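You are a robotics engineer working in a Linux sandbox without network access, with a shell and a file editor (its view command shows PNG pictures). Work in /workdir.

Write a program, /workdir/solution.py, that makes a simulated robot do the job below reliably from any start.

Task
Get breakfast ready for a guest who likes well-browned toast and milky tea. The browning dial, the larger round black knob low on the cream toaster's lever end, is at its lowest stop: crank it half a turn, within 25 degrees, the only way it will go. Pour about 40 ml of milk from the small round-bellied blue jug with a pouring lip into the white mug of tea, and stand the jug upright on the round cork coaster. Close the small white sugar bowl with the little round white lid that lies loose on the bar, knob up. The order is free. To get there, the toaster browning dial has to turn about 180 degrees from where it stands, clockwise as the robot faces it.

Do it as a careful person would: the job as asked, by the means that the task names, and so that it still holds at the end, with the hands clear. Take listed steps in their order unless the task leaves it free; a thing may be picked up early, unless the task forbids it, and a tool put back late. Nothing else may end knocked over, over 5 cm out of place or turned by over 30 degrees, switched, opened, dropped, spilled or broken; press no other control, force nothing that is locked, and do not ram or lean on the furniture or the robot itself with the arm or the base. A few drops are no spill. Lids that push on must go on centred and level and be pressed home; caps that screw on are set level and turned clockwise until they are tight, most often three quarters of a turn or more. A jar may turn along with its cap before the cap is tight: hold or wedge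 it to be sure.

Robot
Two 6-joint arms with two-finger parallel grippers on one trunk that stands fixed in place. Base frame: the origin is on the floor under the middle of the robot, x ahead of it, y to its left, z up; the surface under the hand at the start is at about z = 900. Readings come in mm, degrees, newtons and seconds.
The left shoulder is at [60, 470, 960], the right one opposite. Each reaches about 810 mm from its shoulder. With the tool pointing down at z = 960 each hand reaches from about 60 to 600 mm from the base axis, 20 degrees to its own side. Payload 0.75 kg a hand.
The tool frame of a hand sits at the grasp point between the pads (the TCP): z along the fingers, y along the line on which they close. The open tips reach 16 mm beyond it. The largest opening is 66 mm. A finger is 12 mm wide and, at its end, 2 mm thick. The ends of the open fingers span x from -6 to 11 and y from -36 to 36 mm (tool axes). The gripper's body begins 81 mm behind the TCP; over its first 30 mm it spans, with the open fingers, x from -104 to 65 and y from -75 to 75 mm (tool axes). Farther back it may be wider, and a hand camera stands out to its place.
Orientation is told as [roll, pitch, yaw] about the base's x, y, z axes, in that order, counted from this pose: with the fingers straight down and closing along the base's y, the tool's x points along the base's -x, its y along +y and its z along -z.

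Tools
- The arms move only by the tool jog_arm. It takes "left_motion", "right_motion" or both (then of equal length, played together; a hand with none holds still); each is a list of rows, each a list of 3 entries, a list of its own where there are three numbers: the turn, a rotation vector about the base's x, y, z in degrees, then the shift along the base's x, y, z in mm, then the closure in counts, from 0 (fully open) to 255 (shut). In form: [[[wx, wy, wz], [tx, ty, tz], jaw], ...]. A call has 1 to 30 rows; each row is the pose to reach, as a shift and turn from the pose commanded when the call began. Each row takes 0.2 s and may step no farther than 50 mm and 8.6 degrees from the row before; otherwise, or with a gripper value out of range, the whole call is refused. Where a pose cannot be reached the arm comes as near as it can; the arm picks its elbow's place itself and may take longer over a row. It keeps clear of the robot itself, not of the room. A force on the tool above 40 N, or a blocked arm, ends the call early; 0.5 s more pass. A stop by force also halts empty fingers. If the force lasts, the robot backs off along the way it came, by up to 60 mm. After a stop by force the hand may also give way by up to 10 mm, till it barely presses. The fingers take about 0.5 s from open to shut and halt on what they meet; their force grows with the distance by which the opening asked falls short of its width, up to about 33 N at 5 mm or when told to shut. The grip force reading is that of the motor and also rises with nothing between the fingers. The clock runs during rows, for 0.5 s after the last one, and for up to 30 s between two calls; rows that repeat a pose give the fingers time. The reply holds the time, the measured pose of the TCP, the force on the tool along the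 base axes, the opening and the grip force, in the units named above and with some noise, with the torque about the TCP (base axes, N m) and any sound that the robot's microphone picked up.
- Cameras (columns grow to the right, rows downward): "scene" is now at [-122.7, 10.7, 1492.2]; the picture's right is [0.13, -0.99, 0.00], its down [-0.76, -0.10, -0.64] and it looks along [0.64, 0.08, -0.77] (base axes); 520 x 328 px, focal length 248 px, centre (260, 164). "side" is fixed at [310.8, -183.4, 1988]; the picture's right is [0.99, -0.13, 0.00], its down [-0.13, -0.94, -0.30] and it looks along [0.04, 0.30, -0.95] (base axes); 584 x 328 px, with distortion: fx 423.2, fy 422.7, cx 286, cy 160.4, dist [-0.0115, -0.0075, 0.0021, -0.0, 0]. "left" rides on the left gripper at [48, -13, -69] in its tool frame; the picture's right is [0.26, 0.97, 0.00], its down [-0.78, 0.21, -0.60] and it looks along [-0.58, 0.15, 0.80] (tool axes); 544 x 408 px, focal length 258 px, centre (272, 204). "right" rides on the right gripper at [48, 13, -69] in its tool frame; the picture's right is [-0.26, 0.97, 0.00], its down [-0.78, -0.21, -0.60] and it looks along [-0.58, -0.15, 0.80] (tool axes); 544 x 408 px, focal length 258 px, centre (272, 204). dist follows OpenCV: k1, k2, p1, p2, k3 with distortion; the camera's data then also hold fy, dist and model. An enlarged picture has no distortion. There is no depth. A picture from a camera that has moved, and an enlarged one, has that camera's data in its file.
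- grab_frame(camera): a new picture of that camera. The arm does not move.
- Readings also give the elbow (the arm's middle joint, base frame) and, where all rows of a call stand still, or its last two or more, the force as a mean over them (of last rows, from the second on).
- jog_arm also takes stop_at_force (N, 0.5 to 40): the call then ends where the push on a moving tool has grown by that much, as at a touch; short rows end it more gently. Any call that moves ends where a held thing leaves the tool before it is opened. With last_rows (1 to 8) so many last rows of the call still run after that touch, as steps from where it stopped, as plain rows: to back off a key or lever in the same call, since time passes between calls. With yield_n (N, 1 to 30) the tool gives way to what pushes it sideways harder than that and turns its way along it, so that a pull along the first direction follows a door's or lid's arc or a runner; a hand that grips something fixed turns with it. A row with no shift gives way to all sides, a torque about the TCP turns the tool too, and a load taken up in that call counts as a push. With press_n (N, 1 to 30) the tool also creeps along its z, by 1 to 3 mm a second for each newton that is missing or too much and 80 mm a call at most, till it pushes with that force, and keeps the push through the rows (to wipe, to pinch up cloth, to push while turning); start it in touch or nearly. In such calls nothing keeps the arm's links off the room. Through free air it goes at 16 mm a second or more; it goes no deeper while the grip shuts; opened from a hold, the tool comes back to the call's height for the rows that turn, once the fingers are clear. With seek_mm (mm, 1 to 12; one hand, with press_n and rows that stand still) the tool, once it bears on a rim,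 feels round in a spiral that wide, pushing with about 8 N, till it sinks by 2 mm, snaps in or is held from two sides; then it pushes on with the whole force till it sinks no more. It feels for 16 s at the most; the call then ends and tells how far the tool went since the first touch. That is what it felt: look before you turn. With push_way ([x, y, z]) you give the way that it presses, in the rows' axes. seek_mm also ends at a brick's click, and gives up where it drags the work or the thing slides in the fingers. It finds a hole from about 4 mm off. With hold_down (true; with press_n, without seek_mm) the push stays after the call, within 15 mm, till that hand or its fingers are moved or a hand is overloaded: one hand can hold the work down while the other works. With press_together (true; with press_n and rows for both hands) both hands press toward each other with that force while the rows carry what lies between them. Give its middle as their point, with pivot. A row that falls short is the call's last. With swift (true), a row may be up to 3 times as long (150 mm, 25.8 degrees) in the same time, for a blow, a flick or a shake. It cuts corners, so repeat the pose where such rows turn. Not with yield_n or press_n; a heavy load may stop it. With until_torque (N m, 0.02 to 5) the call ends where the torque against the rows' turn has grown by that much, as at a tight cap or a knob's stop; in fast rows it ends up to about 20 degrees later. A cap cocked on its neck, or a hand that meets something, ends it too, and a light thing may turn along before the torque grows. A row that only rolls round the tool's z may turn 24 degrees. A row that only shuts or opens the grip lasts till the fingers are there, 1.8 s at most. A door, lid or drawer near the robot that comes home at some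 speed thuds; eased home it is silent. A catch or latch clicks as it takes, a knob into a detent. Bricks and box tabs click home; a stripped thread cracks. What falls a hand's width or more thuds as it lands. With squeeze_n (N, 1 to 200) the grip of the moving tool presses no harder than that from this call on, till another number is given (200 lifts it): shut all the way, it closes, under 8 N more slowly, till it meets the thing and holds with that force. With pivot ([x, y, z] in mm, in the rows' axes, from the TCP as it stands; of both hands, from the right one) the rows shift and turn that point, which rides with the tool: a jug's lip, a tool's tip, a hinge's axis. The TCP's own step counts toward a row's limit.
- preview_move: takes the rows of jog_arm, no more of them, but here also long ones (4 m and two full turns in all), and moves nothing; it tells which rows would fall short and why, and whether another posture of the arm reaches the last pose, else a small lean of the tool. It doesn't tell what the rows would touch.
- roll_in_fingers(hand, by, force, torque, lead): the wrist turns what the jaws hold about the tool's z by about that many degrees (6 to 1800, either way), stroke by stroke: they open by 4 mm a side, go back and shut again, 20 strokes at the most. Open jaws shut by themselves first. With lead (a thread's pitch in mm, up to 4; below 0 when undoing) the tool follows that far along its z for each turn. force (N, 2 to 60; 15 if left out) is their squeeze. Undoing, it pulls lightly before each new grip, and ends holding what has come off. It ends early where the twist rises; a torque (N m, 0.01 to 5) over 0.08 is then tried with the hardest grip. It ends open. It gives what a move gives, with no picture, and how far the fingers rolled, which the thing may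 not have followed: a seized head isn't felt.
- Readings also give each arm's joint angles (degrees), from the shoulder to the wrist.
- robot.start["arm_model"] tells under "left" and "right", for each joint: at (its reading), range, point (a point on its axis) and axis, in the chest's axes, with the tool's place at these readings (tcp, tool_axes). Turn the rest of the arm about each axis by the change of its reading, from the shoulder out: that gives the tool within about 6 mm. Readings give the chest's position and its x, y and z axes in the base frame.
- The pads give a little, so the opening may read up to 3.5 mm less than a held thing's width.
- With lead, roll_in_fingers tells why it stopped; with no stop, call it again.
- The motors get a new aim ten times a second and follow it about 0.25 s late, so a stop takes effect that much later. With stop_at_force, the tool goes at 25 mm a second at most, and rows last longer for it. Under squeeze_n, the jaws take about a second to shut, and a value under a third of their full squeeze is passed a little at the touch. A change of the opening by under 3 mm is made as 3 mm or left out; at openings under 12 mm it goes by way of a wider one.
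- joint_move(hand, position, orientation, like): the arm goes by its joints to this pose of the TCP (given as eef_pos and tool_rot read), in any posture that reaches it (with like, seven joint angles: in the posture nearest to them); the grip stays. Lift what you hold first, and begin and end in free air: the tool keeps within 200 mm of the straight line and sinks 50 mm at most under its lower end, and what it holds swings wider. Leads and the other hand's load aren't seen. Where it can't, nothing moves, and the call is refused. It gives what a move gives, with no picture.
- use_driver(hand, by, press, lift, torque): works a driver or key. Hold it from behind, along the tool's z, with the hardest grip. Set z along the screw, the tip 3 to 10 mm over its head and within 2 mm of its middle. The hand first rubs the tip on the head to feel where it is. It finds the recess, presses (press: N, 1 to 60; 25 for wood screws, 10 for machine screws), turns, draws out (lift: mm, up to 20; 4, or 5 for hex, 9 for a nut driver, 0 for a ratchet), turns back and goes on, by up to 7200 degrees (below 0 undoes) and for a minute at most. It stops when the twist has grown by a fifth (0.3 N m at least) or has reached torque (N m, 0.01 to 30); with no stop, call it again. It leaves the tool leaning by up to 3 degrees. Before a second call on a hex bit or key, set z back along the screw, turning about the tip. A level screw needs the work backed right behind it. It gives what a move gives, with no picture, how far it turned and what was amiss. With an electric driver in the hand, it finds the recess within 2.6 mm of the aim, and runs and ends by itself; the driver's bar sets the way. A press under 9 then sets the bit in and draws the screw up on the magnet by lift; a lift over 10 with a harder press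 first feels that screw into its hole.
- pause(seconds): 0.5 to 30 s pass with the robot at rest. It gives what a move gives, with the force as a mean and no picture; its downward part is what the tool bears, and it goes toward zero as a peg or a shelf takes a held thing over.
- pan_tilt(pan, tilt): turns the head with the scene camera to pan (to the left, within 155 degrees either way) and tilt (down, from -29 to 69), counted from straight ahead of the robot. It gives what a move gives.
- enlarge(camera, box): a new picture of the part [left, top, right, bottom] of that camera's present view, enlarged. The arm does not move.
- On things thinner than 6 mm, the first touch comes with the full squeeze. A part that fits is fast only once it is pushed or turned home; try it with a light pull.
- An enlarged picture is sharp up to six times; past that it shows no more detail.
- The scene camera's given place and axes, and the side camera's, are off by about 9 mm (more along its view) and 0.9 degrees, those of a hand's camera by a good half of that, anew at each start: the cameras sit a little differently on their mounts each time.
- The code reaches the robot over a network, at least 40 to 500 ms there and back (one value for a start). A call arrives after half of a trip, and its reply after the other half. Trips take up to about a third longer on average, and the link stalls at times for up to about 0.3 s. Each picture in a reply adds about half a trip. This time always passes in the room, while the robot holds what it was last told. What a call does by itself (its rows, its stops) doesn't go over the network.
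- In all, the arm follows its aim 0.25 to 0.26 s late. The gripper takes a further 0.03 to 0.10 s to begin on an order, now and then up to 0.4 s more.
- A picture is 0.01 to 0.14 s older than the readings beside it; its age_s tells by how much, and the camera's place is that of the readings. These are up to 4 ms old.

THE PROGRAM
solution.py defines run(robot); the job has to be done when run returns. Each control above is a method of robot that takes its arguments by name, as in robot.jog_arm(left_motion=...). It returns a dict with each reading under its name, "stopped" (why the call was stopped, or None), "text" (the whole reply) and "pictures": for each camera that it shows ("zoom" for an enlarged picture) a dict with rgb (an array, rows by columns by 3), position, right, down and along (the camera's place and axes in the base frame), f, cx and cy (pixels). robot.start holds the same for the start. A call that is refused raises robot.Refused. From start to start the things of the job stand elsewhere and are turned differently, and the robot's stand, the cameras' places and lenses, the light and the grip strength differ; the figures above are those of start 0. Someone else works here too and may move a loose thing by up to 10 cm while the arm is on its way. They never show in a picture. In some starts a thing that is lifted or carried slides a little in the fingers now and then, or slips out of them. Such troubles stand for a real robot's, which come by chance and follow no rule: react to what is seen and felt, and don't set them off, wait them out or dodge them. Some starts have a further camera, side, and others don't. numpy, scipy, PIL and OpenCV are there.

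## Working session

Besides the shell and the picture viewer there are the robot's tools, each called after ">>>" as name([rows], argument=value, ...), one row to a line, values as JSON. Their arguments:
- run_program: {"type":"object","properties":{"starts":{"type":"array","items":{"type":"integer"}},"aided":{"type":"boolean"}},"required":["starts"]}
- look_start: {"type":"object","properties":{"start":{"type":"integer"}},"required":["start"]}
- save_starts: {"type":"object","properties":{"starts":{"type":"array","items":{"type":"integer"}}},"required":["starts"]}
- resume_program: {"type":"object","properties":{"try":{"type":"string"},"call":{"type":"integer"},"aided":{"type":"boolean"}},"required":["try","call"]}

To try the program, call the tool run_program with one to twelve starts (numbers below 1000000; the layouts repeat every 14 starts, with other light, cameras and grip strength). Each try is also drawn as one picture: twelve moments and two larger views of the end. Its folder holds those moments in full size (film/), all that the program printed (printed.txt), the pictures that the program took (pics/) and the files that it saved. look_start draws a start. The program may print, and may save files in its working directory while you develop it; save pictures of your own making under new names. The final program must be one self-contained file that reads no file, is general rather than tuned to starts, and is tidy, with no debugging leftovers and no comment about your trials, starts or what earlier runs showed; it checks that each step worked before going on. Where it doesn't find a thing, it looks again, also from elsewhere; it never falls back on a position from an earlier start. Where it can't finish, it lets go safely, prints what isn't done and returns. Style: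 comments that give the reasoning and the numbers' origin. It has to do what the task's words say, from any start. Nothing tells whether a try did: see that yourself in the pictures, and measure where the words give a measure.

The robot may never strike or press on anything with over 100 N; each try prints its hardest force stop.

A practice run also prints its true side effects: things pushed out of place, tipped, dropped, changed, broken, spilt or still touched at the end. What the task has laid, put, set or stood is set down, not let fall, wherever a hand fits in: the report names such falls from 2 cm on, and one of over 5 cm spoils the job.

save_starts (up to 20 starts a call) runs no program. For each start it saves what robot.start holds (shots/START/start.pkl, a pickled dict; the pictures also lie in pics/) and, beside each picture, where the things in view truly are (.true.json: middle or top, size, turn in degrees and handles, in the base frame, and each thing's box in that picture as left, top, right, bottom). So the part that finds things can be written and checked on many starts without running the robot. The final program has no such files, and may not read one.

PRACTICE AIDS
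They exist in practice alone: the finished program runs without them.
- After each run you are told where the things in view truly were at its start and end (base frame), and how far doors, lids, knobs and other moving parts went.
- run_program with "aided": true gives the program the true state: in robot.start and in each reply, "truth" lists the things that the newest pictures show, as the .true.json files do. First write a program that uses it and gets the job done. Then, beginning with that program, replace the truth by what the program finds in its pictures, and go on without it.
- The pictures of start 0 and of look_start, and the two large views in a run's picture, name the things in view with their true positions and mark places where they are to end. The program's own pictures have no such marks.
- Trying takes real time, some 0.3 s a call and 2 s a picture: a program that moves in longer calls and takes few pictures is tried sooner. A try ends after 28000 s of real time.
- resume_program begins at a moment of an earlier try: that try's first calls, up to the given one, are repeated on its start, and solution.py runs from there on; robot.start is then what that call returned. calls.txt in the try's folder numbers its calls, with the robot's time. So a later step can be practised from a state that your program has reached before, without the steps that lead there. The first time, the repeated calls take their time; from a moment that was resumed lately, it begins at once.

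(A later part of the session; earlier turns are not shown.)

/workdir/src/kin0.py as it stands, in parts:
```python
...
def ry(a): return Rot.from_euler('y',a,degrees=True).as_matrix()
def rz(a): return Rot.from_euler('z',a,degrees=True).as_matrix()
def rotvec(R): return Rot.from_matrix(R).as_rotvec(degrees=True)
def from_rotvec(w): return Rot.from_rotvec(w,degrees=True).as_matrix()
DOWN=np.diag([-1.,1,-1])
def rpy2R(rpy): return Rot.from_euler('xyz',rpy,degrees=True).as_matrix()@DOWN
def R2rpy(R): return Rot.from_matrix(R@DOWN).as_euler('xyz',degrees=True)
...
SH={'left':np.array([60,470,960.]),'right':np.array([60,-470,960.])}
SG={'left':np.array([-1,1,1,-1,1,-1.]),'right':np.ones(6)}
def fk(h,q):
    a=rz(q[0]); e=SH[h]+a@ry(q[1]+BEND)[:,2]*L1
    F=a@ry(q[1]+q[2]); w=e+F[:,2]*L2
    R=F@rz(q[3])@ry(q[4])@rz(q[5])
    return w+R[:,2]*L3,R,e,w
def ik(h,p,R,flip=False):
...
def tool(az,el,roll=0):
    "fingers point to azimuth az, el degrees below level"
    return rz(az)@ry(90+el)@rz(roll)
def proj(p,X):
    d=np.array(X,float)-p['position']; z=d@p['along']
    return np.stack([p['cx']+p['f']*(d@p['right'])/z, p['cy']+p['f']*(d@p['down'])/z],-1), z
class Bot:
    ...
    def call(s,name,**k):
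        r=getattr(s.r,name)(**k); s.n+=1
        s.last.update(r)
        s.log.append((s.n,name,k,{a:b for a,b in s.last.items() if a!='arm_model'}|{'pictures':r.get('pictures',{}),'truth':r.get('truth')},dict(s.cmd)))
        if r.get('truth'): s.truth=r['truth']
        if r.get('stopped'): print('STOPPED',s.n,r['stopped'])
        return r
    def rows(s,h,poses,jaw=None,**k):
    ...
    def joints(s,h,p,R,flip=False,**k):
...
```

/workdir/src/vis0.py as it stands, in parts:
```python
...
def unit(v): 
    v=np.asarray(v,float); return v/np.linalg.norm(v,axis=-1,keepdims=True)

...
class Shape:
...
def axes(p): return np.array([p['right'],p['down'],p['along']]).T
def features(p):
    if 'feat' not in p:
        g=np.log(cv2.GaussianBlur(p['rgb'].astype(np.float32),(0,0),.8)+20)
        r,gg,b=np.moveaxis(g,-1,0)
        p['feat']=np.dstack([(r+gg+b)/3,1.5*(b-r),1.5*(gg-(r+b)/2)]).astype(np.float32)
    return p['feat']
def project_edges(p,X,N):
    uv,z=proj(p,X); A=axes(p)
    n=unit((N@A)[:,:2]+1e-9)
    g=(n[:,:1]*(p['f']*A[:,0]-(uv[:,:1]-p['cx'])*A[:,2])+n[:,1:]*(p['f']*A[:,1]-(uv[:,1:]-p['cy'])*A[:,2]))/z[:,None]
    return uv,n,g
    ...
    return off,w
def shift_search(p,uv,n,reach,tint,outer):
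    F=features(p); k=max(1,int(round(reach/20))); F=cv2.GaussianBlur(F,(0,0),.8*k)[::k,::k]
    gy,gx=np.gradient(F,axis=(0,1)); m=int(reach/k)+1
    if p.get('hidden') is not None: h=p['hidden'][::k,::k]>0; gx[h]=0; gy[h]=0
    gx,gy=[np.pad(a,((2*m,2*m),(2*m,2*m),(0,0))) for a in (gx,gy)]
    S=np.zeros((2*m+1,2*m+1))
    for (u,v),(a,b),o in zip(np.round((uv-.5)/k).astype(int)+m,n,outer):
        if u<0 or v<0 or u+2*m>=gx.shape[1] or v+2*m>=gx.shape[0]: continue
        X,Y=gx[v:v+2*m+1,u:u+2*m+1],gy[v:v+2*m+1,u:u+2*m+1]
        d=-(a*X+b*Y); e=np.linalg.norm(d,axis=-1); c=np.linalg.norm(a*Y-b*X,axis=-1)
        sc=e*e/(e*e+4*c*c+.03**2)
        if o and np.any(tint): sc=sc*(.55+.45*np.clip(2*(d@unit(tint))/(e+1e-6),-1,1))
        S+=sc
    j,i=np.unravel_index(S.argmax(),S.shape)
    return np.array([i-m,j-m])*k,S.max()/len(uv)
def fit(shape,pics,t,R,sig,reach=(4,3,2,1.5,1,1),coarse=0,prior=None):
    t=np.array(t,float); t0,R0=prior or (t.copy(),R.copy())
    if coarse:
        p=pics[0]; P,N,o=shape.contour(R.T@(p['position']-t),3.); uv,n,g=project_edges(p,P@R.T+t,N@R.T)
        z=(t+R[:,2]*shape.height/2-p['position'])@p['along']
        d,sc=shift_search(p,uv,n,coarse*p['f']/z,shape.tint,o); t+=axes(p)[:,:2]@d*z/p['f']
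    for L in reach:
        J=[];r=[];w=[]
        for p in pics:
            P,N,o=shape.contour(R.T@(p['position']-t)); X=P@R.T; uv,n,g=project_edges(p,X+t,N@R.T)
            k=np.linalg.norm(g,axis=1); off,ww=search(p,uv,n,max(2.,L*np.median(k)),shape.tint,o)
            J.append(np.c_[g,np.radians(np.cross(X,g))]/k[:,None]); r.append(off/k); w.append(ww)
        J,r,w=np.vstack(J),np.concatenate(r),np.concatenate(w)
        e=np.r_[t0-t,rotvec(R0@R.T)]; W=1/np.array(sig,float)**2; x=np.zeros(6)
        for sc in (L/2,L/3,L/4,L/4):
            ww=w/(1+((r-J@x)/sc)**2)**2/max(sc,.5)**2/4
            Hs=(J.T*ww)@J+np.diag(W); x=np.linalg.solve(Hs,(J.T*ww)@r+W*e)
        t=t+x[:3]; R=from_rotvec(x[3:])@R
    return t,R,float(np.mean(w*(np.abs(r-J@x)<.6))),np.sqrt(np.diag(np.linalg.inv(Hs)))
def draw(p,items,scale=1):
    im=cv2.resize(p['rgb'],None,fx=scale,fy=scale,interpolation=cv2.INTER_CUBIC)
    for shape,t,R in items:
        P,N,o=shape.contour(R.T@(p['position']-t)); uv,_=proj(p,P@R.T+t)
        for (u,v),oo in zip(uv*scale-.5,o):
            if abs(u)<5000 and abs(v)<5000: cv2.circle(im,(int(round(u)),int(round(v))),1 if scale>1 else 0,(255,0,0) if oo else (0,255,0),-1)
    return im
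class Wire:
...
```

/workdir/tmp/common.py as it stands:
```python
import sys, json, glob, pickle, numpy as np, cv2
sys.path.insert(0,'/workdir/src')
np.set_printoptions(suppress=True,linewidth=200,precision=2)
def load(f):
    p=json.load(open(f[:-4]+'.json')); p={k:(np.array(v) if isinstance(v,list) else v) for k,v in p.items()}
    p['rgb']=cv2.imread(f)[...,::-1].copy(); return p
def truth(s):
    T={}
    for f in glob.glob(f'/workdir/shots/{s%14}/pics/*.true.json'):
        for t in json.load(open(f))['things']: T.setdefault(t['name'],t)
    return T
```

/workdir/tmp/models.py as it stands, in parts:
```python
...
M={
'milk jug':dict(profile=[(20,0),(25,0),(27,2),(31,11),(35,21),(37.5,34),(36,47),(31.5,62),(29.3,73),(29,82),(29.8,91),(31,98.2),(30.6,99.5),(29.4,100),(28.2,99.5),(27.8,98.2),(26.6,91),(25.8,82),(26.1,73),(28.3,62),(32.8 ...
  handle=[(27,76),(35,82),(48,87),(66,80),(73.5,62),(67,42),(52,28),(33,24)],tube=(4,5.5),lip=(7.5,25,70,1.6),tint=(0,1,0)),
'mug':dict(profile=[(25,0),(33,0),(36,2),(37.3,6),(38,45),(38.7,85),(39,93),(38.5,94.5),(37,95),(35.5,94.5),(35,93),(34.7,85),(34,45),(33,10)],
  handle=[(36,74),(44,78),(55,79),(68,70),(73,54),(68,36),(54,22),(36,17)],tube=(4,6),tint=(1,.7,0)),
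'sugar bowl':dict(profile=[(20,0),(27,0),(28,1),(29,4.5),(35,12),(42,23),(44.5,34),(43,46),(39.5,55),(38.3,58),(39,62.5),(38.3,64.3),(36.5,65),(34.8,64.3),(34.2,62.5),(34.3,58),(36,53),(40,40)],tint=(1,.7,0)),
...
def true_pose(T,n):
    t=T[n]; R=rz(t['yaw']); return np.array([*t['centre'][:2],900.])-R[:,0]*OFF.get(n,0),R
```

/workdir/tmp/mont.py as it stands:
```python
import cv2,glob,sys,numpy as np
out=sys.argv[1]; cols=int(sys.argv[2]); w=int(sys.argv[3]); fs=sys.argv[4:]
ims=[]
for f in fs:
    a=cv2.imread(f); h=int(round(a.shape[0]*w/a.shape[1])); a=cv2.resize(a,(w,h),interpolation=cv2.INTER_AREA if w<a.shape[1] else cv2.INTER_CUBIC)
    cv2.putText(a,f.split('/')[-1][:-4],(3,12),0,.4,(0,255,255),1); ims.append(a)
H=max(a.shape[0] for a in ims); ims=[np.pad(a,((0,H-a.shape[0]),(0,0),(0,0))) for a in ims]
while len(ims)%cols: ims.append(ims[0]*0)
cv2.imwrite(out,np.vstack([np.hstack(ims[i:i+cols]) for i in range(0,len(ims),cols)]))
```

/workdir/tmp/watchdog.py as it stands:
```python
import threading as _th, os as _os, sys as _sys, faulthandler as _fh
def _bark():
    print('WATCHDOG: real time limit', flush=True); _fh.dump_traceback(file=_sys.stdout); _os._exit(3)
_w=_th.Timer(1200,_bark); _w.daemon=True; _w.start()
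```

View /workdir/tmp/a.png

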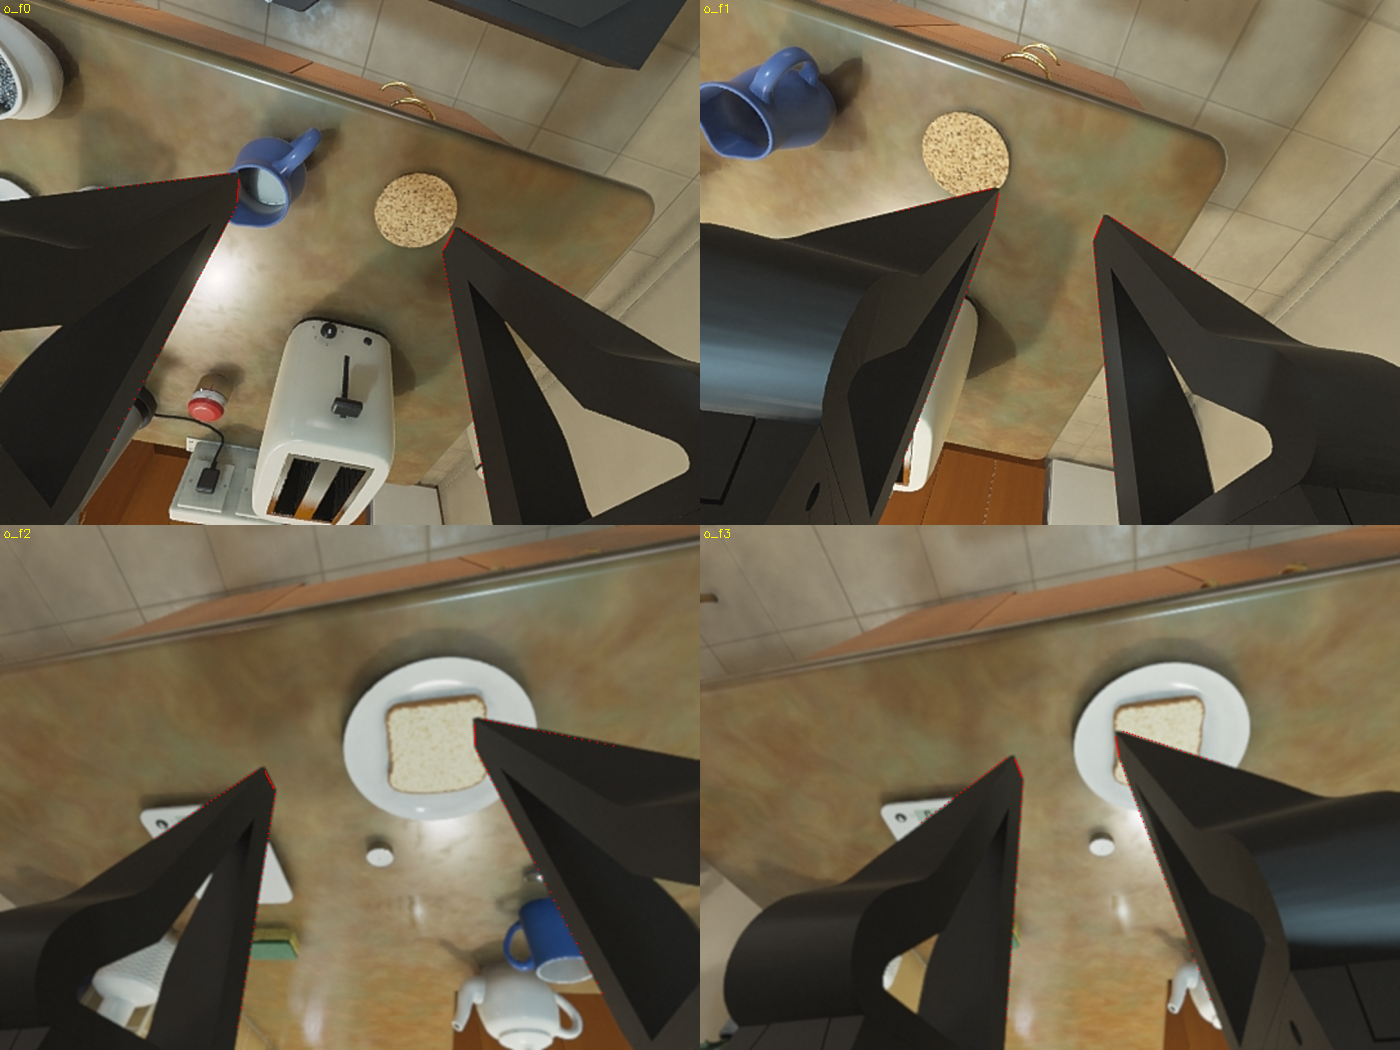

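```bash
cd /workdir/tmp; python3 - <<'E'
s=open('../src/vis0.py').read()
a=s.index('def shift_search'); b=s.index('def fit(')
s=s[:a]+'''def slopes(p,k):
    key=('slopes',k)
    if key not in p:
        F=features(p)
        if k>1: F=cv2.resize(cv2.GaussianBlur(F,(0,0),.7*k),None,fx=1/k,fy=1/k,interpolation=cv2.INTER_AREA)
        gy,gx=np.gradient(F,axis=(0,1)); G=np.dstack([gx,gy])
        if p.get('hidden') is not None: G[cv2.resize(p['hidden'],G.shape[1::-1],interpolation=cv2.INTER_NEAREST)>0]=0
        G[[0,-1]]=0; G[:,[0,-1]]=0; p[key]=G
    return p[key]
def rate(p,shape,t,R,shifts,step):
    P,N,o=shape.contour(R.T@(p['position']-t),3.); X=P@R.T+t; uv,n,g=project_edges(p,X,N@R.T)
    k=max(1,int(round(.7*step*np.median(np.linalg.norm(g,axis=1))))); G=slopes(p,k); S=np.zeros(len(shifts)); A=axes(p)
    C=(X-p['position'])@A; D=(shifts@A).astype(np.float32); tint=unit(shape.tint)
    for c,(a,b),oo in zip(C,n,o):
        q=c+D; z=np.maximum(q[:,2],1)
        u=np.clip((p['cx']+p['f']*q[:,0]/z)/k,0,G.shape[1]-1).astype(int); v=np.clip((p['cy']+p['f']*q[:,1]/z)/k,0,G.shape[0]-1).astype(int)
        g=G[v,u]; d=-(a*g[:,:3]+b*g[:,3:]); e=np.sum(d*d,1); x=np.sum((a*g[:,3:]-b*g[:,:3])**2,1)
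        sc=e/(e+4*x+.03**2)
        if oo: sc*=.55+.45*np.clip(2*(d@tint)/(np.sqrt(e)+1e-6),-1,1)
        S+=sc
    return S/len(C)
def grid(reach,step):
    g=np.meshgrid(*[np.arange(-int(r/s),int(r/s)+1)*s for r,s in zip(reach,step)]); return np.stack(g,-1).reshape(-1,len(reach))
class Group:
    def __init__(s,items,origin): s.items=[(a,t-origin,R) for a,t,R in items]; s.tint=np.zeros(3); s.height=0
    def contour(s,eye,gap=2.):
        o=[]
        for a,t,R in s.items:
            P,N,k=a.contour(R.T@(eye-t),gap); o.append((P@R.T+t,N@R.T,k))
        return [np.concatenate(x) for x in zip(*o)]
'''+s[b:]
a=s.index("        p=pics[0]; P,N,o"); b=s.index("    for L in reach:")
s=s[:a]+'''        p=pics[0]; e=unit(t+R[:,2]*shape.height/2-p['position']); a=unit(np.cross(e,p['down'])); B=np.array([a,np.cross(e,a),e])
        D=grid((coarse,coarse,coarse*.6),(2,2,8))@B; t=t+D[rate(p,shape,t,R,D,2).argmax()]
'''+s[b:]
s+='''
def fingers(w):
    E=[]
    for s in (1,-1):
        f=lambda x,u,z:(x,s*(w/2+u),z)
        E+=[(f(8.6,2,16),f(15.7,16.5,-18),(1,s,0),24),(f(7.6,-.1,16),f(-.1,-.1,16.2),(0,-s,1),12),(f(-1.1,-.1,16.2),f(-23,6,-45),(-1,-s,0),36)]
    return Wire(E,(-1,0,0))
def totool(p,t,R):
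    q={k:p[k] for k in ('rgb','f','cx','cy')}; q['position']=R.T@(p['position']-t)
    for k in ('right','down','along'): q[k]=R.T@p[k]
    return q
def calibrate(p,t,R,w):
    q=totool(p,t,R); F=fingers(w); D=grid((16,12,16),(1.3,1.3,1.3)); d=D[rate(q,F,np.zeros(3),np.eye(3),D,1.3).argmax()]
    tt,RR,good,_=fit(F,[q],d,np.eye(3),[5,5,5,.35,.35,.35],reach=(2,1.5,1,1,.7,.7),prior=(np.zeros(3),np.eye(3)))
    return RR.T@(q['position']-tt),RR.T@axes(q),good,tt
def hide(p,t,R,w):
    m=np.zeros(p['rgb'].shape[:2],np.uint8)
    for s in (1,-1):
        for part in ([(9,0,16),(9,2,16),(-1,0,16),(-1,2,16),(22,5,-45),(22,28,-45),(-23,6,-45),(-23,28,-45)],
                     [(16,3,-18),(16,16,-18),(29,5,-37),(29,24,-37),(30,6,-52),(30,26,-52),(-26,7,-55),(-26,30,-55),(10,7,-70),(10,30,-70),(-26,9,-85),(-26,30,-85)]):
            X=np.array([(x,s*(w/2+u),z) for x,u,z in part])@R.T+t; uv,z=proj(p,X)
            cv2.fillConvexPoly(m,cv2.convexHull(np.clip(uv[z>3],-2e4,2e4).astype(np.int32)),1)
    return cv2.dilate(m,np.ones((7,7),np.uint8))
'''
open('../src/vis0.py','w').write(s)
E
cat >> models.py <<'E'
import os
if os.path.exists('/workdir/tmp/shapes.json'): M=json.load(open('/workdir/tmp/shapes.json'))
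SHP={n:Shape(**m) for n,m in M.items()}
OFF={'milk jug':18.5,'mug':19.}
def rpose(r,h): return np.array(r[h+'_eef_pos']),rpy2R(r[h+'_tool_rot'])
def fixcam(p,r,h,cal):
    t,R=rpose(r,h); A=R@cal[1]; q={k:p[k] for k in ('rgb','f','cx','cy')}; q.update(position=t+R@cal[0],right=A[:,0],down=A[:,1],along=A[:,2]); q['hidden']=hide(q,t,R,r[h+'_width']); return q
E
cat > cal3.py <<'E'
from models import *
Z=[]
for s in range(14):
    st=pickle.load(open(f'/workdir/shots/{s}/start.pkl','rb'))
    for h in SH: c=calibrate(st['pictures'][h],*rpose(st,h),st[h+'_width']); Z.append([*c[3],c[2]])
Z=np.array(Z); print(Z[:,3],Z.mean(0),Z.std(0))
out=[]
for s,run in ((0,'005'),(3,'005'),(13,'005'),(1,'004')):
    st=pickle.load(open(f'/workdir/shots/{s}/start.pkl','rb')); T=truth(s)
    cal={h:calibrate(st['pictures'][h],*rpose(st,h),st[h+'_width']) for h in SH}
    log=pickle.load(open(f'/workdir/runs/{run}_start{s}/log.pkl','rb'))
    for n,name,k,r,c in [(0,'grab_frame',{'camera':h},st,0) for h in SH]+log:
        if name!='grab_frame' or k['camera'] not in SH or r[k['camera']+'_width']<60: continue
        h=k['camera']; p=fixcam(r['pictures'][h],r,h,cal[h]); t,R=rpose(r,h); best=None; vis=[]
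        for nm,sh in SHP.items():
            t0,R0=true_pose(T,nm); uv,z=proj(p,t0+[0,0,30])
            if z>50 and np.linalg.norm(t0-p['position'])<500 and 20<uv[0]<524 and 20<uv[1]<388:
                vis.append((sh,t0,R0)); t1,R1,q,_=fit(sh,[p],t0,R0,[15,15,15,3,3,3],reach=(5,4,3,2,1.5,1),coarse=36)
                q*=1.2 if nm in('milk jug','mug') else 1
                if best is None or q>best[0]: D=R1@R0.T; best=(q,t1+D@(t-t0),D)
        if best is None or best[0]<.5: continue
        G=Group(vis,t); t1,R1,q,sd=fit(G,[p],best[1],best[2],[15,15,15,4,4,4],reach=(6,5,4,3,2,1.5,1,1),prior=(t,np.eye(3)))
        tt=t+R1.T@(t-t1); Rt=R1.T@R; qq=np.delete(np.array(r[h+'_joint angles']),2)*SG[h]
        out.append((s,h,n,qq,t,R,tt,Rt,sd)); print(s,h,n,len(vis),round(q,2),'q',np.round(qq),'dp',np.round(tt-t,1),'dr',np.round(rotvec(Rt@R.T),1),'sd',np.round(sd.reshape(2,3).max(1),1))
        if s==0 and n in (27,61): im=draw(p,[(G,t1,R1)]); im[p['hidden']>0]//=2; im[...,0][p['hidden']>0]+=60; cv2.imwrite(f'o_g{n}.png',im[...,::-1])
pickle.dump(out,open('err.pkl','wb'))
E
time timeout 500 python3 cal3.py; python3 mont.py a.png 2 544 o_g*.png
```

```text
[0.99 0.86 0.99 1.   1.   0.99 0.98 0.99 1.   0.99 0.98 1.   1.   1.   0.99 0.98 0.99 0.98 0.86 1.   0.91 0.99 0.85 0.99 1.   0.95 0.99 0.94] [ 0.74  0.41 -0.28  0.97] [5.14 3.1  5.1  0.04]
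0 left 0 2 0.34 q [-36.  -8.  71.  -0. 118. -36.] dp [ -8.6 -11.2   0.9] dr [-0.9  1.6  0.2] sd [2.3 0.5]
0 left 27 4 0.47 q [-38.   4.  81.  -3. 104. -12.] dp [-3.  -2.2  3.1] dr [-2.8  2.4  2.3] sd [0.4 0.2]
0 left 32 4 0.44 q [-48. -16. 111.  24.  66. 112.] dp [-5.1  1.4 -3. ] dr [-4.   2.6  2.9] sd [0.5 0.2]
0 left 37 4 0.43 q [-32. -25. 110.  -2.  81.  33.] dp [-1.4 -5.   4.4] dr [-3.2  2.2  2.1] sd [0.6 0.1]
0 left 42 2 0.33 q [-34.  13.  70. -13. 106. -71.] dp [-18.4  -2.8  -4.2] dr [-1.3  0.1 -0.7] sd [1.3 0.6]
0 left 47 4 0.33 q [ -36.   28.   49.  -20.   75. -129.] dp [-5.4 -3.7  3.2] dr [-0.9  0.7  2. ] sd [0.7 0.3]
0 left 53 4 0.42 q [-58.  27.  61.  34.  68. 145.] dp [-0.3  4.9 -7.4] dr [-3.8  3.   2.1] sd [0.4 0.2]
0 right 61 4 0.33 q [ 62.  16.  72. -15.  83. -57.] dp [ 4.1 10.5  4.1] dr [-4.2 -4.6  6. ] sd [0.8 0.2]
0 right 66 3 0.28 q [  66.    5.   86.  -26.   64. -110.] dp [-8.7 -5.3  0.2] dr [-1.4 -4.3  4.6] sd [1.2 0.3]
0 right 71 4 0.26 q [45.  7. 87. 30. 72. 34.] dp [ 5.  22.1 -4. ] dr [-2.6 -5.2  0.4] sd [1.  0.2]
0 right 76 3 0.3 q [ 58.  29.  50. -21.  80. -45.] dp [-4.1 -0.6 -4.3] dr [-2.4 -4.9  4.6] sd [0.9 0.3]
0 right 81 3 0.31 q [ 53.  33.  49. -16.  68. -88.] dp [-7.  -3.4 -9.6] dr [-1.7 -4.   3.7] sd [0.8 0.3]
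3 left 0 1 0.75 q [ -0. -19.  91.   0. 109.   0.] dp [ 3.5  2.4 -0.8] dr [-0.6  0.8  0.8] sd [9.5 3.2]
3 left 27 2 0.48 q [-56.  29.  62.  38.  72.  95.] dp [ 1.   3.2 -2.9] dr [-0.7 -0.1  1.9] sd [0.5 0.2]
3 left 33 1 0.8 q [ -55.    8.   86.   14.   46. -114.] dp [ 2.6  1.1 -4.7] dr [0.  0.9 2.1] sd [0.9 0.3]
3 left 38 1 0.77 q [ -57.   26.   54.   20.   71. -139.] dp [ 1.1  3.2 -6. ] dr [-0.1 -0.1  1.6] sd [0.7 0.3]
3 left 43 1 0.82 q [ -53.   16.   72.   12.   56. -129.] dp [ 2.   2.  -5.7] dr [0.  0.6 2. ] sd [0.7 0.3]
3 left 47 3 0.47 q [-55.  40.  34.  -2.  83. -15.] dp [ 1.5  1.  -3.4] dr [0.7 0.9 1.6] sd [0.3 0.1]
3 left 52 3 0.64 q [-54.  28.  57. -11.  53. -91.] dp [ 1.4  2.2 -5.7] dr [0.4 1.  1.3] sd [0.4 0.2]
3 right 60 4 0.47 q [ 46. -33. 131.  20.  46.  52.] dp [-0.6  3.2  3.1] dr [ 2.5 -0.9 -0.9] sd [0.6 0.1]
3 right 65 3 0.43 q [ 59.   3.  86.  -8.  77. 135.] dp [-7.8  1.9 -3.4] dr [ 1.9 -0.2  0.9] sd [0.6 0.2]
3 right 70 2 0.58 q [ 45. -11.  99.  10.  65. 132.] dp [-4.1  3.2  1.4] dr [ 2.2 -0.2  0.2] sd [1.  0.4]
3 right 76 3 0.44 q [  25.   23.   64.   19.   75. -140.] dp [-3.1  0.1  2.9] dr [ 3.5 -0.3 -0. ] sd [0.5 0.1]
3 right 81 3 0.36 q [  37.   -1.   97.   -6.   47. -108.] dp [-3.6  2.7 -1.4] dr [2.7 0.3 0.3] sd [0.5 0.2]
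3 right 87 3 0.49 q [ 66.  42.  40. -27.  69. 116.] dp [-4.3  3.2 -1.3] dr [1.  0.8 0.3] sd [0.5 0.2]
13 left 0 1 0.73 q [ -0. -19.  91.  -0. 109.  -0.] dp [-3.9  7.5  0.4] dr [-1.1 -0.6 -0.6] sd [10.4  3. ]
13 left 27 2 0.62 q [-68.  30.  49.  14. 111.  29.] dp [-0.2 -2.1 -2.8] dr [ 0.6 -0.2 -0.2] sd [0.5 0.2]
13 left 32 2 0.55 q [-80.  -1.  96.  42.  67. 107.] dp [-1.4 -1.6 -2.1] dr [ 0.8 -0.7  0.1] sd [0.8 0.2]
13 left 37 3 0.55 q [-71.  13.  69.   6.  91. -60.] dp [ 1.6 -2.2 -0.1] dr [ 0.3  0.3 -0.4] sd [0.4 0.1]
13 left 43 1 0.85 q [-67.  13.  76.  18.  79. 111.] dp [-0.8 -0.4 -1.6] dr [ 0.3 -0.3 -0.8] sd [0.6 0.4]
13 left 49 2 0.73 q [-56.  26.  58. -16.  56. -91.] dp [ 3.1  2.9 -5.5] dr [-0.6 -0.9 -1.1] sd [0.7 0.2]
13 left 54 3 0.55 q [-59.  40.  32.  -2.  86.  -9.] dp [ 4.3 -0.2 -5.5] dr [-0.4 -0.1 -1.3] sd [0.4 0.1]
13 right 62 3 0.31 q [ 61. -14. 106. -10.  84.  92.] dp [-1.1  4.1  0.5] dr [ 1.8 -3.5 -0.9] sd [1.  0.3]
13 right 67 4 0.32 q [ 32. -16. 107.   1.  90. -46.] dp [ 32.3   2.  -10.1] dr [ 1.9 -3.5 -0.1] sd [1.2 0.2]
13 right 72 3 0.32 q [ 68. -27. 118. -16.  78.  83.] dp [0.2 7.7 1.4] dr [ 2.9 -3.1 -2.8] sd [0.8 0.3]
13 right 77 2 0.3 q [ 43.  36.  35.   4. 116.   4.] dp [ 6.9  4.6 -3.5] dr [ 1.4 -1.5 -0.5] sd [1.  0.6]
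13 right 82 3 0.47 q [ 63.   2.  89. -24.  60. 138.] dp [-1.8 13.6  3.5] dr [ 3.  -1.5 -3.7] sd [0.5 0.1]
13 right 88 2 0.66 q [ 60.  43.  21.   2. 114. -59.] dp [-1.7 11.2 -1.1] dr [ 2.1 -2.4 -3.8] sd [0.5 0.3]
1 left 0 1 0.62 q [-60.  17.  38.  -0. 126. -59.] dp [-5.2  0.5 -3.3] dr [ 2.9 -2.9  3. ] sd [2.2 0.4]
1 left 4 3 0.44 q [-41. -12. 137.   9.   2. -10.] dp [-1.1 -3.6 -1.7] dr [ 1.6  1.7 -0.3] sd [0.5 0.1]
1 left 10 3 0.42 q [-40.  12.  79.  -0.  74.   1.] dp [ 1.3  1.3 -2. ] dr [ 3.  -1.3  1.6] sd [0.4 0.2]
1 left 16 2 0.63 q [-24.   8.  94. -28.  63.  65.] dp [-1.4  0.7 -6.3] dr [3.  0.6 0.7] sd [0.3 0.2]
1 left 34 2 0.2 q [-15.   7.  92.  -0.  82.  15.] dp [0.1 4.1 0.1] dr [ 3.2 -0.5  0.1] sd [2.8 3.9]
1 right 43 4 0.36 q [  34.  -14.  141.   96.    5. -100.] dp [1.6 0.9 0.6] dr [ 2.4  1.7 -2.4] sd [0.4 0.1]
1 right 49 2 0.7 q [36. 13. 84.  1. 73. -5.] dp [ 0.3  2.3 -1.1] dr [ 0.6  0.5 -3.2] sd [0.4 0.3]
1 right 55 2 0.46 q [ 10.   3. 126.  68.  12. -78.] dp [ 2.2 -3.1  1.1] dr [ 2.6  0.5 -0.3] sd [4.2 3.8]
1 right 61 1 0.97 q [ 14.  20.  76.   2.  74. -11.] dp [ 1.  -0.7 -0.8] dr [ 0.9  0.3 -0.1] sd [2.1 3.9]
1 right 67 2 0.42 q [ 14.  28.  80.  54.  56. -86.] dp [1.2 2.5 1.5] dr [ 1.   2.6 -2.1] sd [0.5 0.3]
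real	0m23.698s
user	0m23.500s
sys	0m0.210s
```

View /workdir/tmp/a.png

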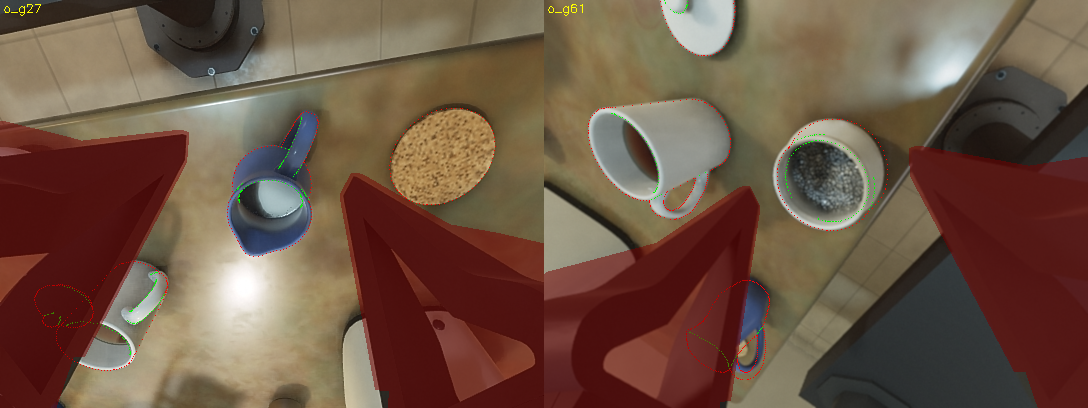

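```bash
cd /workdir/tmp; cat > cal4.py <<'E'
from models import *
from scipy.optimize import least_squares
A=[a for a in pickle.load(open('err.pkl','rb')) if a[8][3:].max()<.5 and (a[0],a[1],a[2]) not in ((13,'right',67),(0,'right',71),(0,'left',42))]
keys=sorted({a[:2] for a in A})
def torque(h,q):
    t,R,e,w=fk(h,q); s=SH[h]; ms=[(.8,(s+e)/2,1),(.75,(e+w)/2,2),(.9,w+R[:,2]*95,5)]
    a=rz(q[0]); F=a@ry(q[1]+q[2]); ax=[(s,a[:,2]),(s,a[:,1]),(e,a[:,1]),(w,F[:,2]),(w,(F@rz(q[3]))[:,1]),(w,R[:,2])]
    return np.array([sum(np.cross((c-o)/1000,[0,0,-9.8*m])@x for m,c,k in ms if k>=j) for j,(o,x) in enumerate(ax)])
def res(v,mode,show=False):
    r=[]
    for s,h,n,q,t,R,tt,Rt,sd in A:
        k=keys.index((s,h)); u=v[6+14*k:20+14*k]
        t0,R0=fk(h,q)[:2]; t1,R1=fk(h,q+u[:6]+v[:6]*torque(h,q))[:2]
        if mode&1: t1=t1+u[6:9]
        if mode&2: B=from_rotvec([*u[9:11],0]); t1=SH[h]+B@(t1-SH[h]); R1=B@R1
        if mode&4: t1=t1+R1@u[11:14]
        e=np.r_[(tt-t)-(t1-t0),rotvec(Rt@R.T)-rotvec(R1@R0.T)]
        if show: print(s,h,n,np.round(e,1))
        r.append(e/[1,1,1,.3,.3,.3])
    return np.r_[np.ravel(r),v[:6]/2,v[6:]/np.tile([3]*6+[15]*3+[2]*2+[10]*3,len(keys))]
for mode in (0,1,2,4,3,5,7):
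    o=least_squares(res,np.zeros(6+14*len(keys)),args=(mode,),loss='soft_l1',max_nfev=15)
    e=o.fun[:6*len(A)].reshape(-1,6)*[1,1,1,.3,.3,.3]; print(mode,round(o.cost,1),np.sqrt((e**2).mean(0)),o.x[:6])
    if mode in (3,7):
        for k,key in enumerate(keys): print('   ',key,np.round(o.x[6+14*k:20+14*k],1))
E
time timeout 550 python3 cal4.py
```

```text
0 267.4 [2.37 3.72 2.73 0.8  0.62 0.72] [ 0.    0.05  0.17 -0.09  0.06 -0.  ]
1 263.3 [2.33 3.1  2.1  0.8  0.67 0.76] [ 0.    0.04  0.1  -0.19 -0.31  0.  ]
2 229.6 [1.98 3.1  2.66 0.72 0.59 0.67] [ 0.    0.06  0.22 -0.09 -0.27  0.  ]
4 250.8 [2.33 3.04 2.26 0.82 0.62 0.72] [ 0.    0.07  0.13  0.03  0.01 -0.  ]
3 211.0 [1.82 3.1  2.06 0.7  0.56 0.65] [ 0.    0.05  0.18 -0.01 -0.1   0.  ]
    (0, 'left') [ 1.1 -1.6 -1.  -3.8  0.4 -1.5 -0.   2.6 -0.6  1.2  0.8 -0.   0.   0. ]
    (0, 'right') [ 1.7 -0.4  2.9 -4.4 -3.4 -2.  -2.8 -4.2 -1.7  1.5 -0.3  0.  -0.   0. ]
    (1, 'left') [-0.8  1.3 -1.5  2.5  1.3 -2.6  0.8  0.7 -1.   0.2 -1.5 -0.  -0.  -0. ]
    (1, 'right') [ 0.  -0.2 -0.6  0.7  0.1  3.2  1.8  0.4 -0.4 -0.2 -0.3 -0.   0.   0. ]
    (3, 'left') [ 0.4 -0.1 -0.7 -0.1  0.5 -1.6  0.3 -0.2 -1.3  0.2 -0.5 -0.   0.  -0. ]
    (3, 'right') [-0.5  1.   0.3  2.3 -1.7 -1.  -2.2 -0.  -2.1  1.6 -1.6 -0.   0.  -0. ]
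    (13, 'left') [ 0.5  1.6 -1.2 -0.3 -0.1  1.  -1.9  0.5 -0.4 -1.  -0.9  0.  -0.   0. ]
    (13, 'right') [ 0.8 -0.2 -0.1 -1.1 -2.5  4.2 -0.1  0.9 -0.9 -0.1 -1.1  0.   0.   0. ]
5 235.7 [2.27 2.89 2.22 0.84 0.61 0.69] [ 0.    0.06  0.07 -0.11 -0.03 -0.  ]
7 201.7 [1.78 2.93 2.1  0.75 0.57 0.64] [ 0.    0.06  0.17 -0.19 -0.26  0.  ]
    (0, 'left') [ 1.2 -1.2 -0.8 -3.9  0.4 -1.4 -0.2  1.3 -0.1  0.9  0.3  0.2  0.7  0.4]
    (0, 'right') [ 1.3 -0.9  3.  -3.6 -3.5 -2.6 -1.3 -2.7 -1.4  1.2 -0.4 -1.   2.  -0.8]
    (1, 'left') [-0.9  0.9 -1.2  2.6  1.3 -2.6  0.2 -0.2 -0.1  0.4 -1.3  0.   1.8  0.7]
    (1, 'right') [ 0.  -0.4 -0.6  0.7  0.1  3.3  0.8  0.4 -0.1 -0.3 -0.2 -0.7 -0.5  0.7]
    (3, 'left') [ 0.3 -0.1 -0.7 -0.2  0.6 -1.6  0.1 -0.1 -0.6  0.2 -0.5 -0.7  0.1  0.8]
    (3, 'right') [-0.3  0.8  0.3  2.4 -1.6 -0.8 -1.4 -0.9 -1.2  1.3 -1.5 -1.1  0.8  1.3]
    (13, 'left') [ 0.3  1.  -1.2 -0.2  0.1  0.9 -1.3  1.  -0.7 -0.5 -0.5 -1.6  0.5 -1.3]
    (13, 'right') [ 0.8 -0.3 -0.3 -1.  -2.3  4.4 -0.3  0.7 -0.6 -0.2 -1.3 -0.4 -0.8  1.6]
real	3m50.607s
user	4m0.609s
sys	0m0.059s
```

```bash
cd /workdir
cat > tmp/e4.py <<'E'
def run(robot):
    np.set_printoptions(suppress=True,linewidth=200,precision=2)
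    b=Bot(robot); rng=np.random.default_rng(1); D=[]
    try:
      for h,sg in (('left',1),('right',-1)):
        for P,R in (([300,sg*470,1180],DOWN),([480,sg*100,1160],tool(-sg*20,40))):
            P=np.array(P,float)
            r=b.call('joint_move',hand=h,position=P.tolist(),orientation=R2rpy(R).tolist(),like=(np.insert(ik(h,P,R)*SG[h],2,0)).tolist()); b.cmd[h]=(P,R); q0=ik(h,P,R)
            print('jm',b.last['t'],b.q(h)-q0)
            for k in range(2):
                b.call('pause',seconds=1.5); print('   pause',b.q(h)-q0)
            for a in (2,3,2.5,2,1.5,1,.5,0,-.5,-1,-3,-2.5,-2,-1.5,-1,-.5,0):
                q=q0+a*np.array([1,1,-1,1,1,1]); b.rows(h,[fk(h,q)[:2]]); D.append((h,q,b.q(h)))
                if h=='left': print('  ',a,(b.q(h)-q0)*[1,1,-1,1,1,1])
        for k in range(22):
            for j in range(200):
                R=tool(-sg*rng.uniform(0,70),rng.uniform(20,100),rng.uniform(-60,60)); P=np.array([rng.uniform(250,560),sg*rng.uniform(-100,400),rng.uniform(1190,1260)]); q=ik(h,P,R)
                if q is not None and q[4]>20: break
            b.joints(h,P,R); D.append((h,q,b.q(h)))
            q=q+rng.choice([-3,3],6); b.rows(h,[fk(h,(q+D[-1][1])/2)[:2],fk(h,q)[:2]]); D.append((h,q,b.q(h)))
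        b.joints(h,np.array([300,sg*470,1180.]),DOWN); D.append((h,ik(h,*b.cmd[h]),b.q(h)))
    finally: pickle.dump(D,open('fr.pkl','wb'))
E
cat tmp/watchdog.py src/kin0.py tmp/e4.py > solution.py
```

```text
(no output)
```

>>> run_program(starts=[3,9], aided=true)

```text
start 3: the program crashed; ended at 246 s after 161 calls; force stops 0; side effects: none; picture: runs/006_start3/film.png
truly, at the start (base frame, mm): sugar bowl lid middle [630.0, -250.0, 918.0], turned 73.0 degrees; sugar bowl middle [332.0, -162.0, 932.0], turned -64.0 degrees; toaster browning dial middle [582.0, 200.0, 938.0], turned to 0.0 degrees (shut 0.0, open 250.0); milk jug middle [503.0, 55.0, 950.0], turned 36.0 degrees; mug middle [482.0, -101.0, 947.0], turned 30.0 degrees; coaster middle [350.0, 302.0, 903.0], turned 152.0 degrees; slice of bread middle [439.0, -580.0, 913.0]; side plate middle [440.0, -580.0, 910.0], turned -90.0 degrees; tealight middle [610.0, -660.0, 908.0], turned -90.0 degrees
truly, at the end (base frame, mm): sugar bowl lid middle [630.0, -250.0, 918.0], turned 73.0 degrees; sugar bowl middle [332.0, -162.0, 932.0], turned -64.0 degrees; toaster browning dial middle [582.0, 200.0, 938.0], turned to 0.0 degrees (shut 0.0, open 250.0); milk jug middle [503.0, 55.0, 950.0], turned 36.0 degrees; mug middle [482.0, -101.0, 947.0], turned 30.0 degrees; coaster middle [350.0, 302.0, 903.0], turned 152.0 degrees; toaster cancel button middle [585.0, 260.0, 938.0], slid to -0.0 (shut 0.0, open 2.0)
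truly, parts that move: toaster browning dial turns from 0 (shut) to 250 (open) degrees: 0 at the start, 0 to 0 on the way, 0 at the end; toaster lever slides from 0 (shut) to 76 (open) mm: -0 at the start, -0 to -0 on the way, -0 at the end; dial turns from 0 (shut) to 355 (open) degrees: 0 at the start, 0 to 0 on the way, 0 at the end; top bar drawer slides from 0 (shut) to 390 (open) mm: 0 at the start, 0 to 0 on the way, 0 at the end; kettle switch turns from 0 (shut) to 14 (open) degrees: 0 at the start, 0 to 0 on the way, 0 at the end; kettle lid turns from 0 (shut) to 82 (open) degrees: -0 at the start, -0 to -0 on the way, -0 at the end; toaster cancel button slides from 0 (shut) to 2 (open) mm: -0 at the start, -0 to -0 on the way, -0 at the end
.35  0.3 ]
   pause [-0.   -0.29  0.93  0.1  -0.25  0.3 ]
   pause [-0.1  -0.19  0.83  0.1  -0.25  0.3 ]
   2 [2.   1.81 1.07 1.7  1.75 1.9 ]
   3 [2.7  2.71 1.97 2.9  2.85 2.7 ]
   2.5 [2.7  2.71 1.97 2.6  2.55 2.6 ]
   2 [2.3  2.71 1.97 2.3  2.35 2.4 ]
   1.5 [1.3  2.71 1.57 2.   1.75 1.3 ]
   1 [0.9  2.31 1.17 1.3  1.55 1.1 ]
   0.5 [0.6  1.81 0.47 0.6  0.85 0.5 ]
   0 [-0.2   1.31  0.17  0.5   0.45  0.1 ]
   -0.5 [-0.4   0.71 -0.23 -0.2  -0.05 -0.3 ]
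   -1 [-0.9   0.31 -0.93 -0.9  -0.55 -1.1 ]
   -3 [-2.6  -1.79 -2.73 -2.8  -2.35 -2.5 ]
   -2.5 [-2.5  -1.89 -2.93 -2.8  -2.45 -2.3 ]
   -2 [-2.2  -1.89 -2.73 -2.2  -2.15 -2.3 ]
   -1.5 [-1.7  -1.89 -2.43 -1.7  -1.65 -1.5 ]
   -1 [-1.2  -1.19 -1.73 -1.3  -1.05 -1.4 ]
   -0.5 [-0.5  -0.59 -1.03 -0.9  -0.45 -0.5 ]
   0 [-0.    0.01 -0.63 -0.2  -0.05  0.3 ]
jm 21.0 [ 0.09  0.2   0.84 -0.02  0.55 -0.1 ]
   pause [ 0.09  0.2   0.84 -0.12  0.05  0.  ]
   pause [ 0.09  0.3   0.74 -0.12  0.05  0.  ]
   2 [1.89 2.1  1.06 1.38 2.05 2.  ]
   3 [2.99 3.4  2.36 2.38 3.05 3.3 ]
   2.5 [2.89 3.4  2.46 1.98 3.05 3.2 ]
   2 [2.19 3.4  2.36 1.88 2.75 2.4 ]
   1.5 [1.69 3.4  2.16 1.38 2.25 1.8 ]
   1 [0.99 3.4  0.96 0.98 1.55 0.9 ]
   0.5 [0.59 3.   0.36 0.88 0.85 0.4 ]
   0 [ 0.29  2.4  -0.24 -0.32 -0.05  0.3 ]
   -0.5 [-0.41  2.1  -0.64 -0.42 -0.45 -0.5 ]
   -1 [-0.91  1.6  -1.04 -0.82 -0.75 -1.  ]
   -3 [-2.71 -0.6  -3.54 -2.92 -3.35 -2.8 ]
   -2.5 [-2.61 -0.7  -3.54 -2.82 -2.85 -2.8 ]
   -2 [-2.21 -0.7  -3.04 -2.32 -2.35 -2.3 ]
   -1.5 [-1.71 -0.7  -2.04 -2.02 -1.35 -1.6 ]
   -1 [-1.21 -0.7  -1.94 -1.42 -1.25 -1.2 ]
   -0.5 [-0.61 -0.3  -1.34 -1.12 -0.55 -0.6 ]
   0 [-0.11  0.4  -0.54 -0.82  0.25  0.2 ]
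jm 134.3 [ 0.   -0.29  0.93 -0.1  -0.35 -0.1 ]
   pause [ 0.   -0.19  0.63 -0.1  -0.25 -0.1 ]
   pause [ 0.   -0.19  0.53 -0.1  -0.25 -0.1 ]
jm 154.3 [-0.19  0.1   1.04  0.22  0.35 -0.2 ]
   pause [-0.09  0.2   0.74  0.12  0.35 -0.1 ]
   pause [-0.09  0.2   0.64  0.12  0.35 -0.1 ]
Traceback (most recent call last):
  File "solution.py", line 137, in run
    b.joints(h,P,R); D.append((h,q,b.q(h)))
    ~~~~~~~~^^^^^^^
  File "solution.py", line 71, in joints
    n=max(1,int(np.ceil(np.abs(q1-q0).max()/6)))
                               ~~^~~
TypeError: unsupported operand type(s) for -: 'float' and 'NoneType'

start 9: the program crashed; ended at 264 s after 161 calls; force stops 0; side effects: none; picture: runs/006_start9/film.png
truly, at the start (base frame, mm): sugar bowl lid middle [447.0, -310.0, 918.0], turned -16.0 degrees; sugar bowl middle [307.0, -113.0, 932.0], turned -94.0 degrees; toaster browning dial middle [532.0, 250.0, 938.0], turned to 0.0 degrees (shut 0.0, open 250.0); milk jug middle [503.0, 52.0, 950.0], turned -130.0 degrees; mug middle [548.0, -130.0, 947.0], turned 31.0 degrees; coaster middle [289.0, 221.0, 903.0], turned -32.0 degrees; slice of bread middle [389.0, -530.0, 913.0]; side plate middle [390.0, -530.0, 910.0], turned -90.0 degrees; tealight middle [560.0, -610.0, 908.0], turned -90.0 degrees; toaster lever middle [641.0, 280.0, 1026.0], slid to -0.0 (shut 0.0, open 76.0); teaspoon middle [615.0, -340.0, 907.0], turned -82.0 degrees
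truly, at the end (base frame, mm): sugar bowl lid middle [447.0, -310.0, 918.0], turned -16.0 degrees; sugar bowl middle [307.0, -113.0, 932.0], turned -94.0 degrees; toaster browning dial middle [532.0, 250.0, 938.0], turned to 0.0 degrees (shut 0.0, open 250.0); milk jug middle [503.0, 52.0, 950.0], turned -130.0 degrees; mug middle [548.0, -130.0, 947.0], turned 31.0 degrees; coaster middle [289.0, 221.0, 903.0], turned -32.0 degrees; toaster cancel button middle [535.0, 310.0, 938.0], slid to -0.0 (shut 0.0, open 2.0); toaster lever middle [641.0, 280.0, 1026.0], slid to -0.0 (shut 0.0, open 76.0)
truly, parts that move: toaster browning dial turns from 0 (shut) to 250 (open) degrees: 0 at the start, 0 to 0 on the way, 0 at the end; toaster lever slides from 0 (shut) to 76 (open) mm: -0 at the start, -0 to -0 on the way, -0 at the end; dial turns from 0 (shut) to 355 (open) degrees: 0 at the start, 0 to 0 on the way, 0 at the end; top bar drawer slides from 0 (shut) to 390 (open) mm: 0 at the start, 0 to 0 on the way, 0 at the end; kettle lid turns from 0 (shut) to 82 (open) degrees: -0 at the start, -0 to -0 on the way, -0 at the end; kettle switch turns from 0 (shut) to 14 (open) degrees: 0 at the start, 0 to 0 on the way, 0 at the end; toaster cancel button slides from 0 (shut) to 2 (open) mm: -0 at the start, -0 to -0 on the way, -0 at the end
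.35 -0.1 ]
   pause [-0.1  -0.09  0.73  0.1  -0.25 -0.1 ]
   pause [-0.1   0.01  0.63  0.1  -0.25 -0.1 ]
   2 [1.7  1.81 1.27 1.8  1.75 1.9 ]
   3 [2.7  2.71 2.17 2.9  2.75 2.9 ]
   2.5 [2.6  2.81 2.27 2.5  2.75 2.6 ]
   2 [2.3  2.81 2.27 1.9  2.65 2.2 ]
   1.5 [1.9  2.81 2.07 1.5  2.05 1.8 ]
   1 [1.1  2.41 1.17 1.   1.25 1.  ]
   0.5 [0.8  2.21 1.07 0.4  1.05 0.7 ]
   0 [ 0.1   1.71  0.87  0.1   0.65 -0.  ]
   -0.5 [-0.3   1.01 -0.03 -0.4  -0.15 -0.5 ]
   -1 [-0.7   0.21 -0.73 -0.9  -0.75 -0.8 ]
   -3 [-2.7  -1.89 -2.73 -2.9  -2.45 -2.9 ]
   -2.5 [-2.6  -1.89 -2.73 -2.6  -2.45 -2.6 ]
   -2 [-2.   -1.89 -2.63 -2.1  -2.05 -1.8 ]
   -1.5 [-1.4  -1.89 -2.33 -1.7  -1.65 -1.5 ]
   -1 [-1.2  -1.09 -1.43 -1.2  -0.85 -1.1 ]
   -0.5 [-0.4  -0.59 -0.73 -0.8  -0.15 -0.6 ]
   0 [-0.   -0.19 -0.63 -0.1   0.05 -0.1 ]
jm 23.0 [ 0.19  0.2   0.84 -0.42  0.55  0.4 ]
   pause [ 0.09  0.3   0.74 -0.22  0.45  0.3 ]
   pause [ 0.09  0.3   0.64 -0.22  0.45  0.3 ]
   2 [2.09 2.1  0.96 1.28 1.65 2.3 ]
   3 [3.09 3.4  2.46 2.28 3.15 3.4 ]
   2.5 [2.89 3.4  2.36 2.08 2.65 3.2 ]
   2 [2.19 3.4  1.56 2.08 1.85 2.  ]
   1.5 [1.69 3.3  1.26 1.48 1.75 1.7 ]
   1 [1.09 3.3  0.96 0.98 1.45 1.1 ]
   0.5 [0.69 2.9  0.66 0.48 1.15 0.6 ]
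   0 [ 0.29  2.7   0.26 -0.42  0.45  0.3 ]
   -0.5 [-0.21  2.1  -0.64 -0.52 -0.35 -0.5 ]
   -1 [-0.91  1.5  -1.14 -0.92 -0.65 -1.2 ]
   -3 [-2.71 -0.8  -3.44 -2.92 -2.95 -2.7 ]
   -2.5 [-2.51 -0.9  -3.54 -2.72 -2.65 -2.3 ]
   -2 [-2.01 -0.9  -2.64 -2.42 -2.05 -1.9 ]
   -1.5 [-1.41 -0.9  -2.14 -2.22 -1.55 -1.4 ]
   -1 [-1.11 -0.8  -1.84 -1.22 -1.05 -1.  ]
   -0.5 [-0.51 -0.4  -1.64 -0.92 -0.75 -0.4 ]
   0 [-0.01  0.1  -1.04 -0.52 -0.15  0.2 ]
jm 143.9 [ 0.   -0.29  1.03  0.   -0.45 -0.1 ]
   pause [ 0.   -0.19  0.83  0.   -0.25 -0.1 ]
   pause [ 0.   -0.19  0.73  0.   -0.25 -0.1 ]
jm 165.9 [-0.29  0.1   1.04  0.52  0.45 -0.2 ]
   pause [-0.19  0.3   0.74  0.42  0.35 -0.1 ]
   pause [-0.19  0.3   0.64  0.42  0.25 -0.1 ]
Traceback (most recent call last):
  File "solution.py", line 137, in run
    b.joints(h,P,R); D.append((h,q,b.q(h)))
    ~~~~~~~~^^^^^^^
  File "solution.py", line 71, in joints
    n=max(1,int(np.ceil(np.abs(q1-q0).max()/6)))
                               ~~^~~
TypeError: unsupported operand type(s) for -: 'float' and 'NoneType'
```

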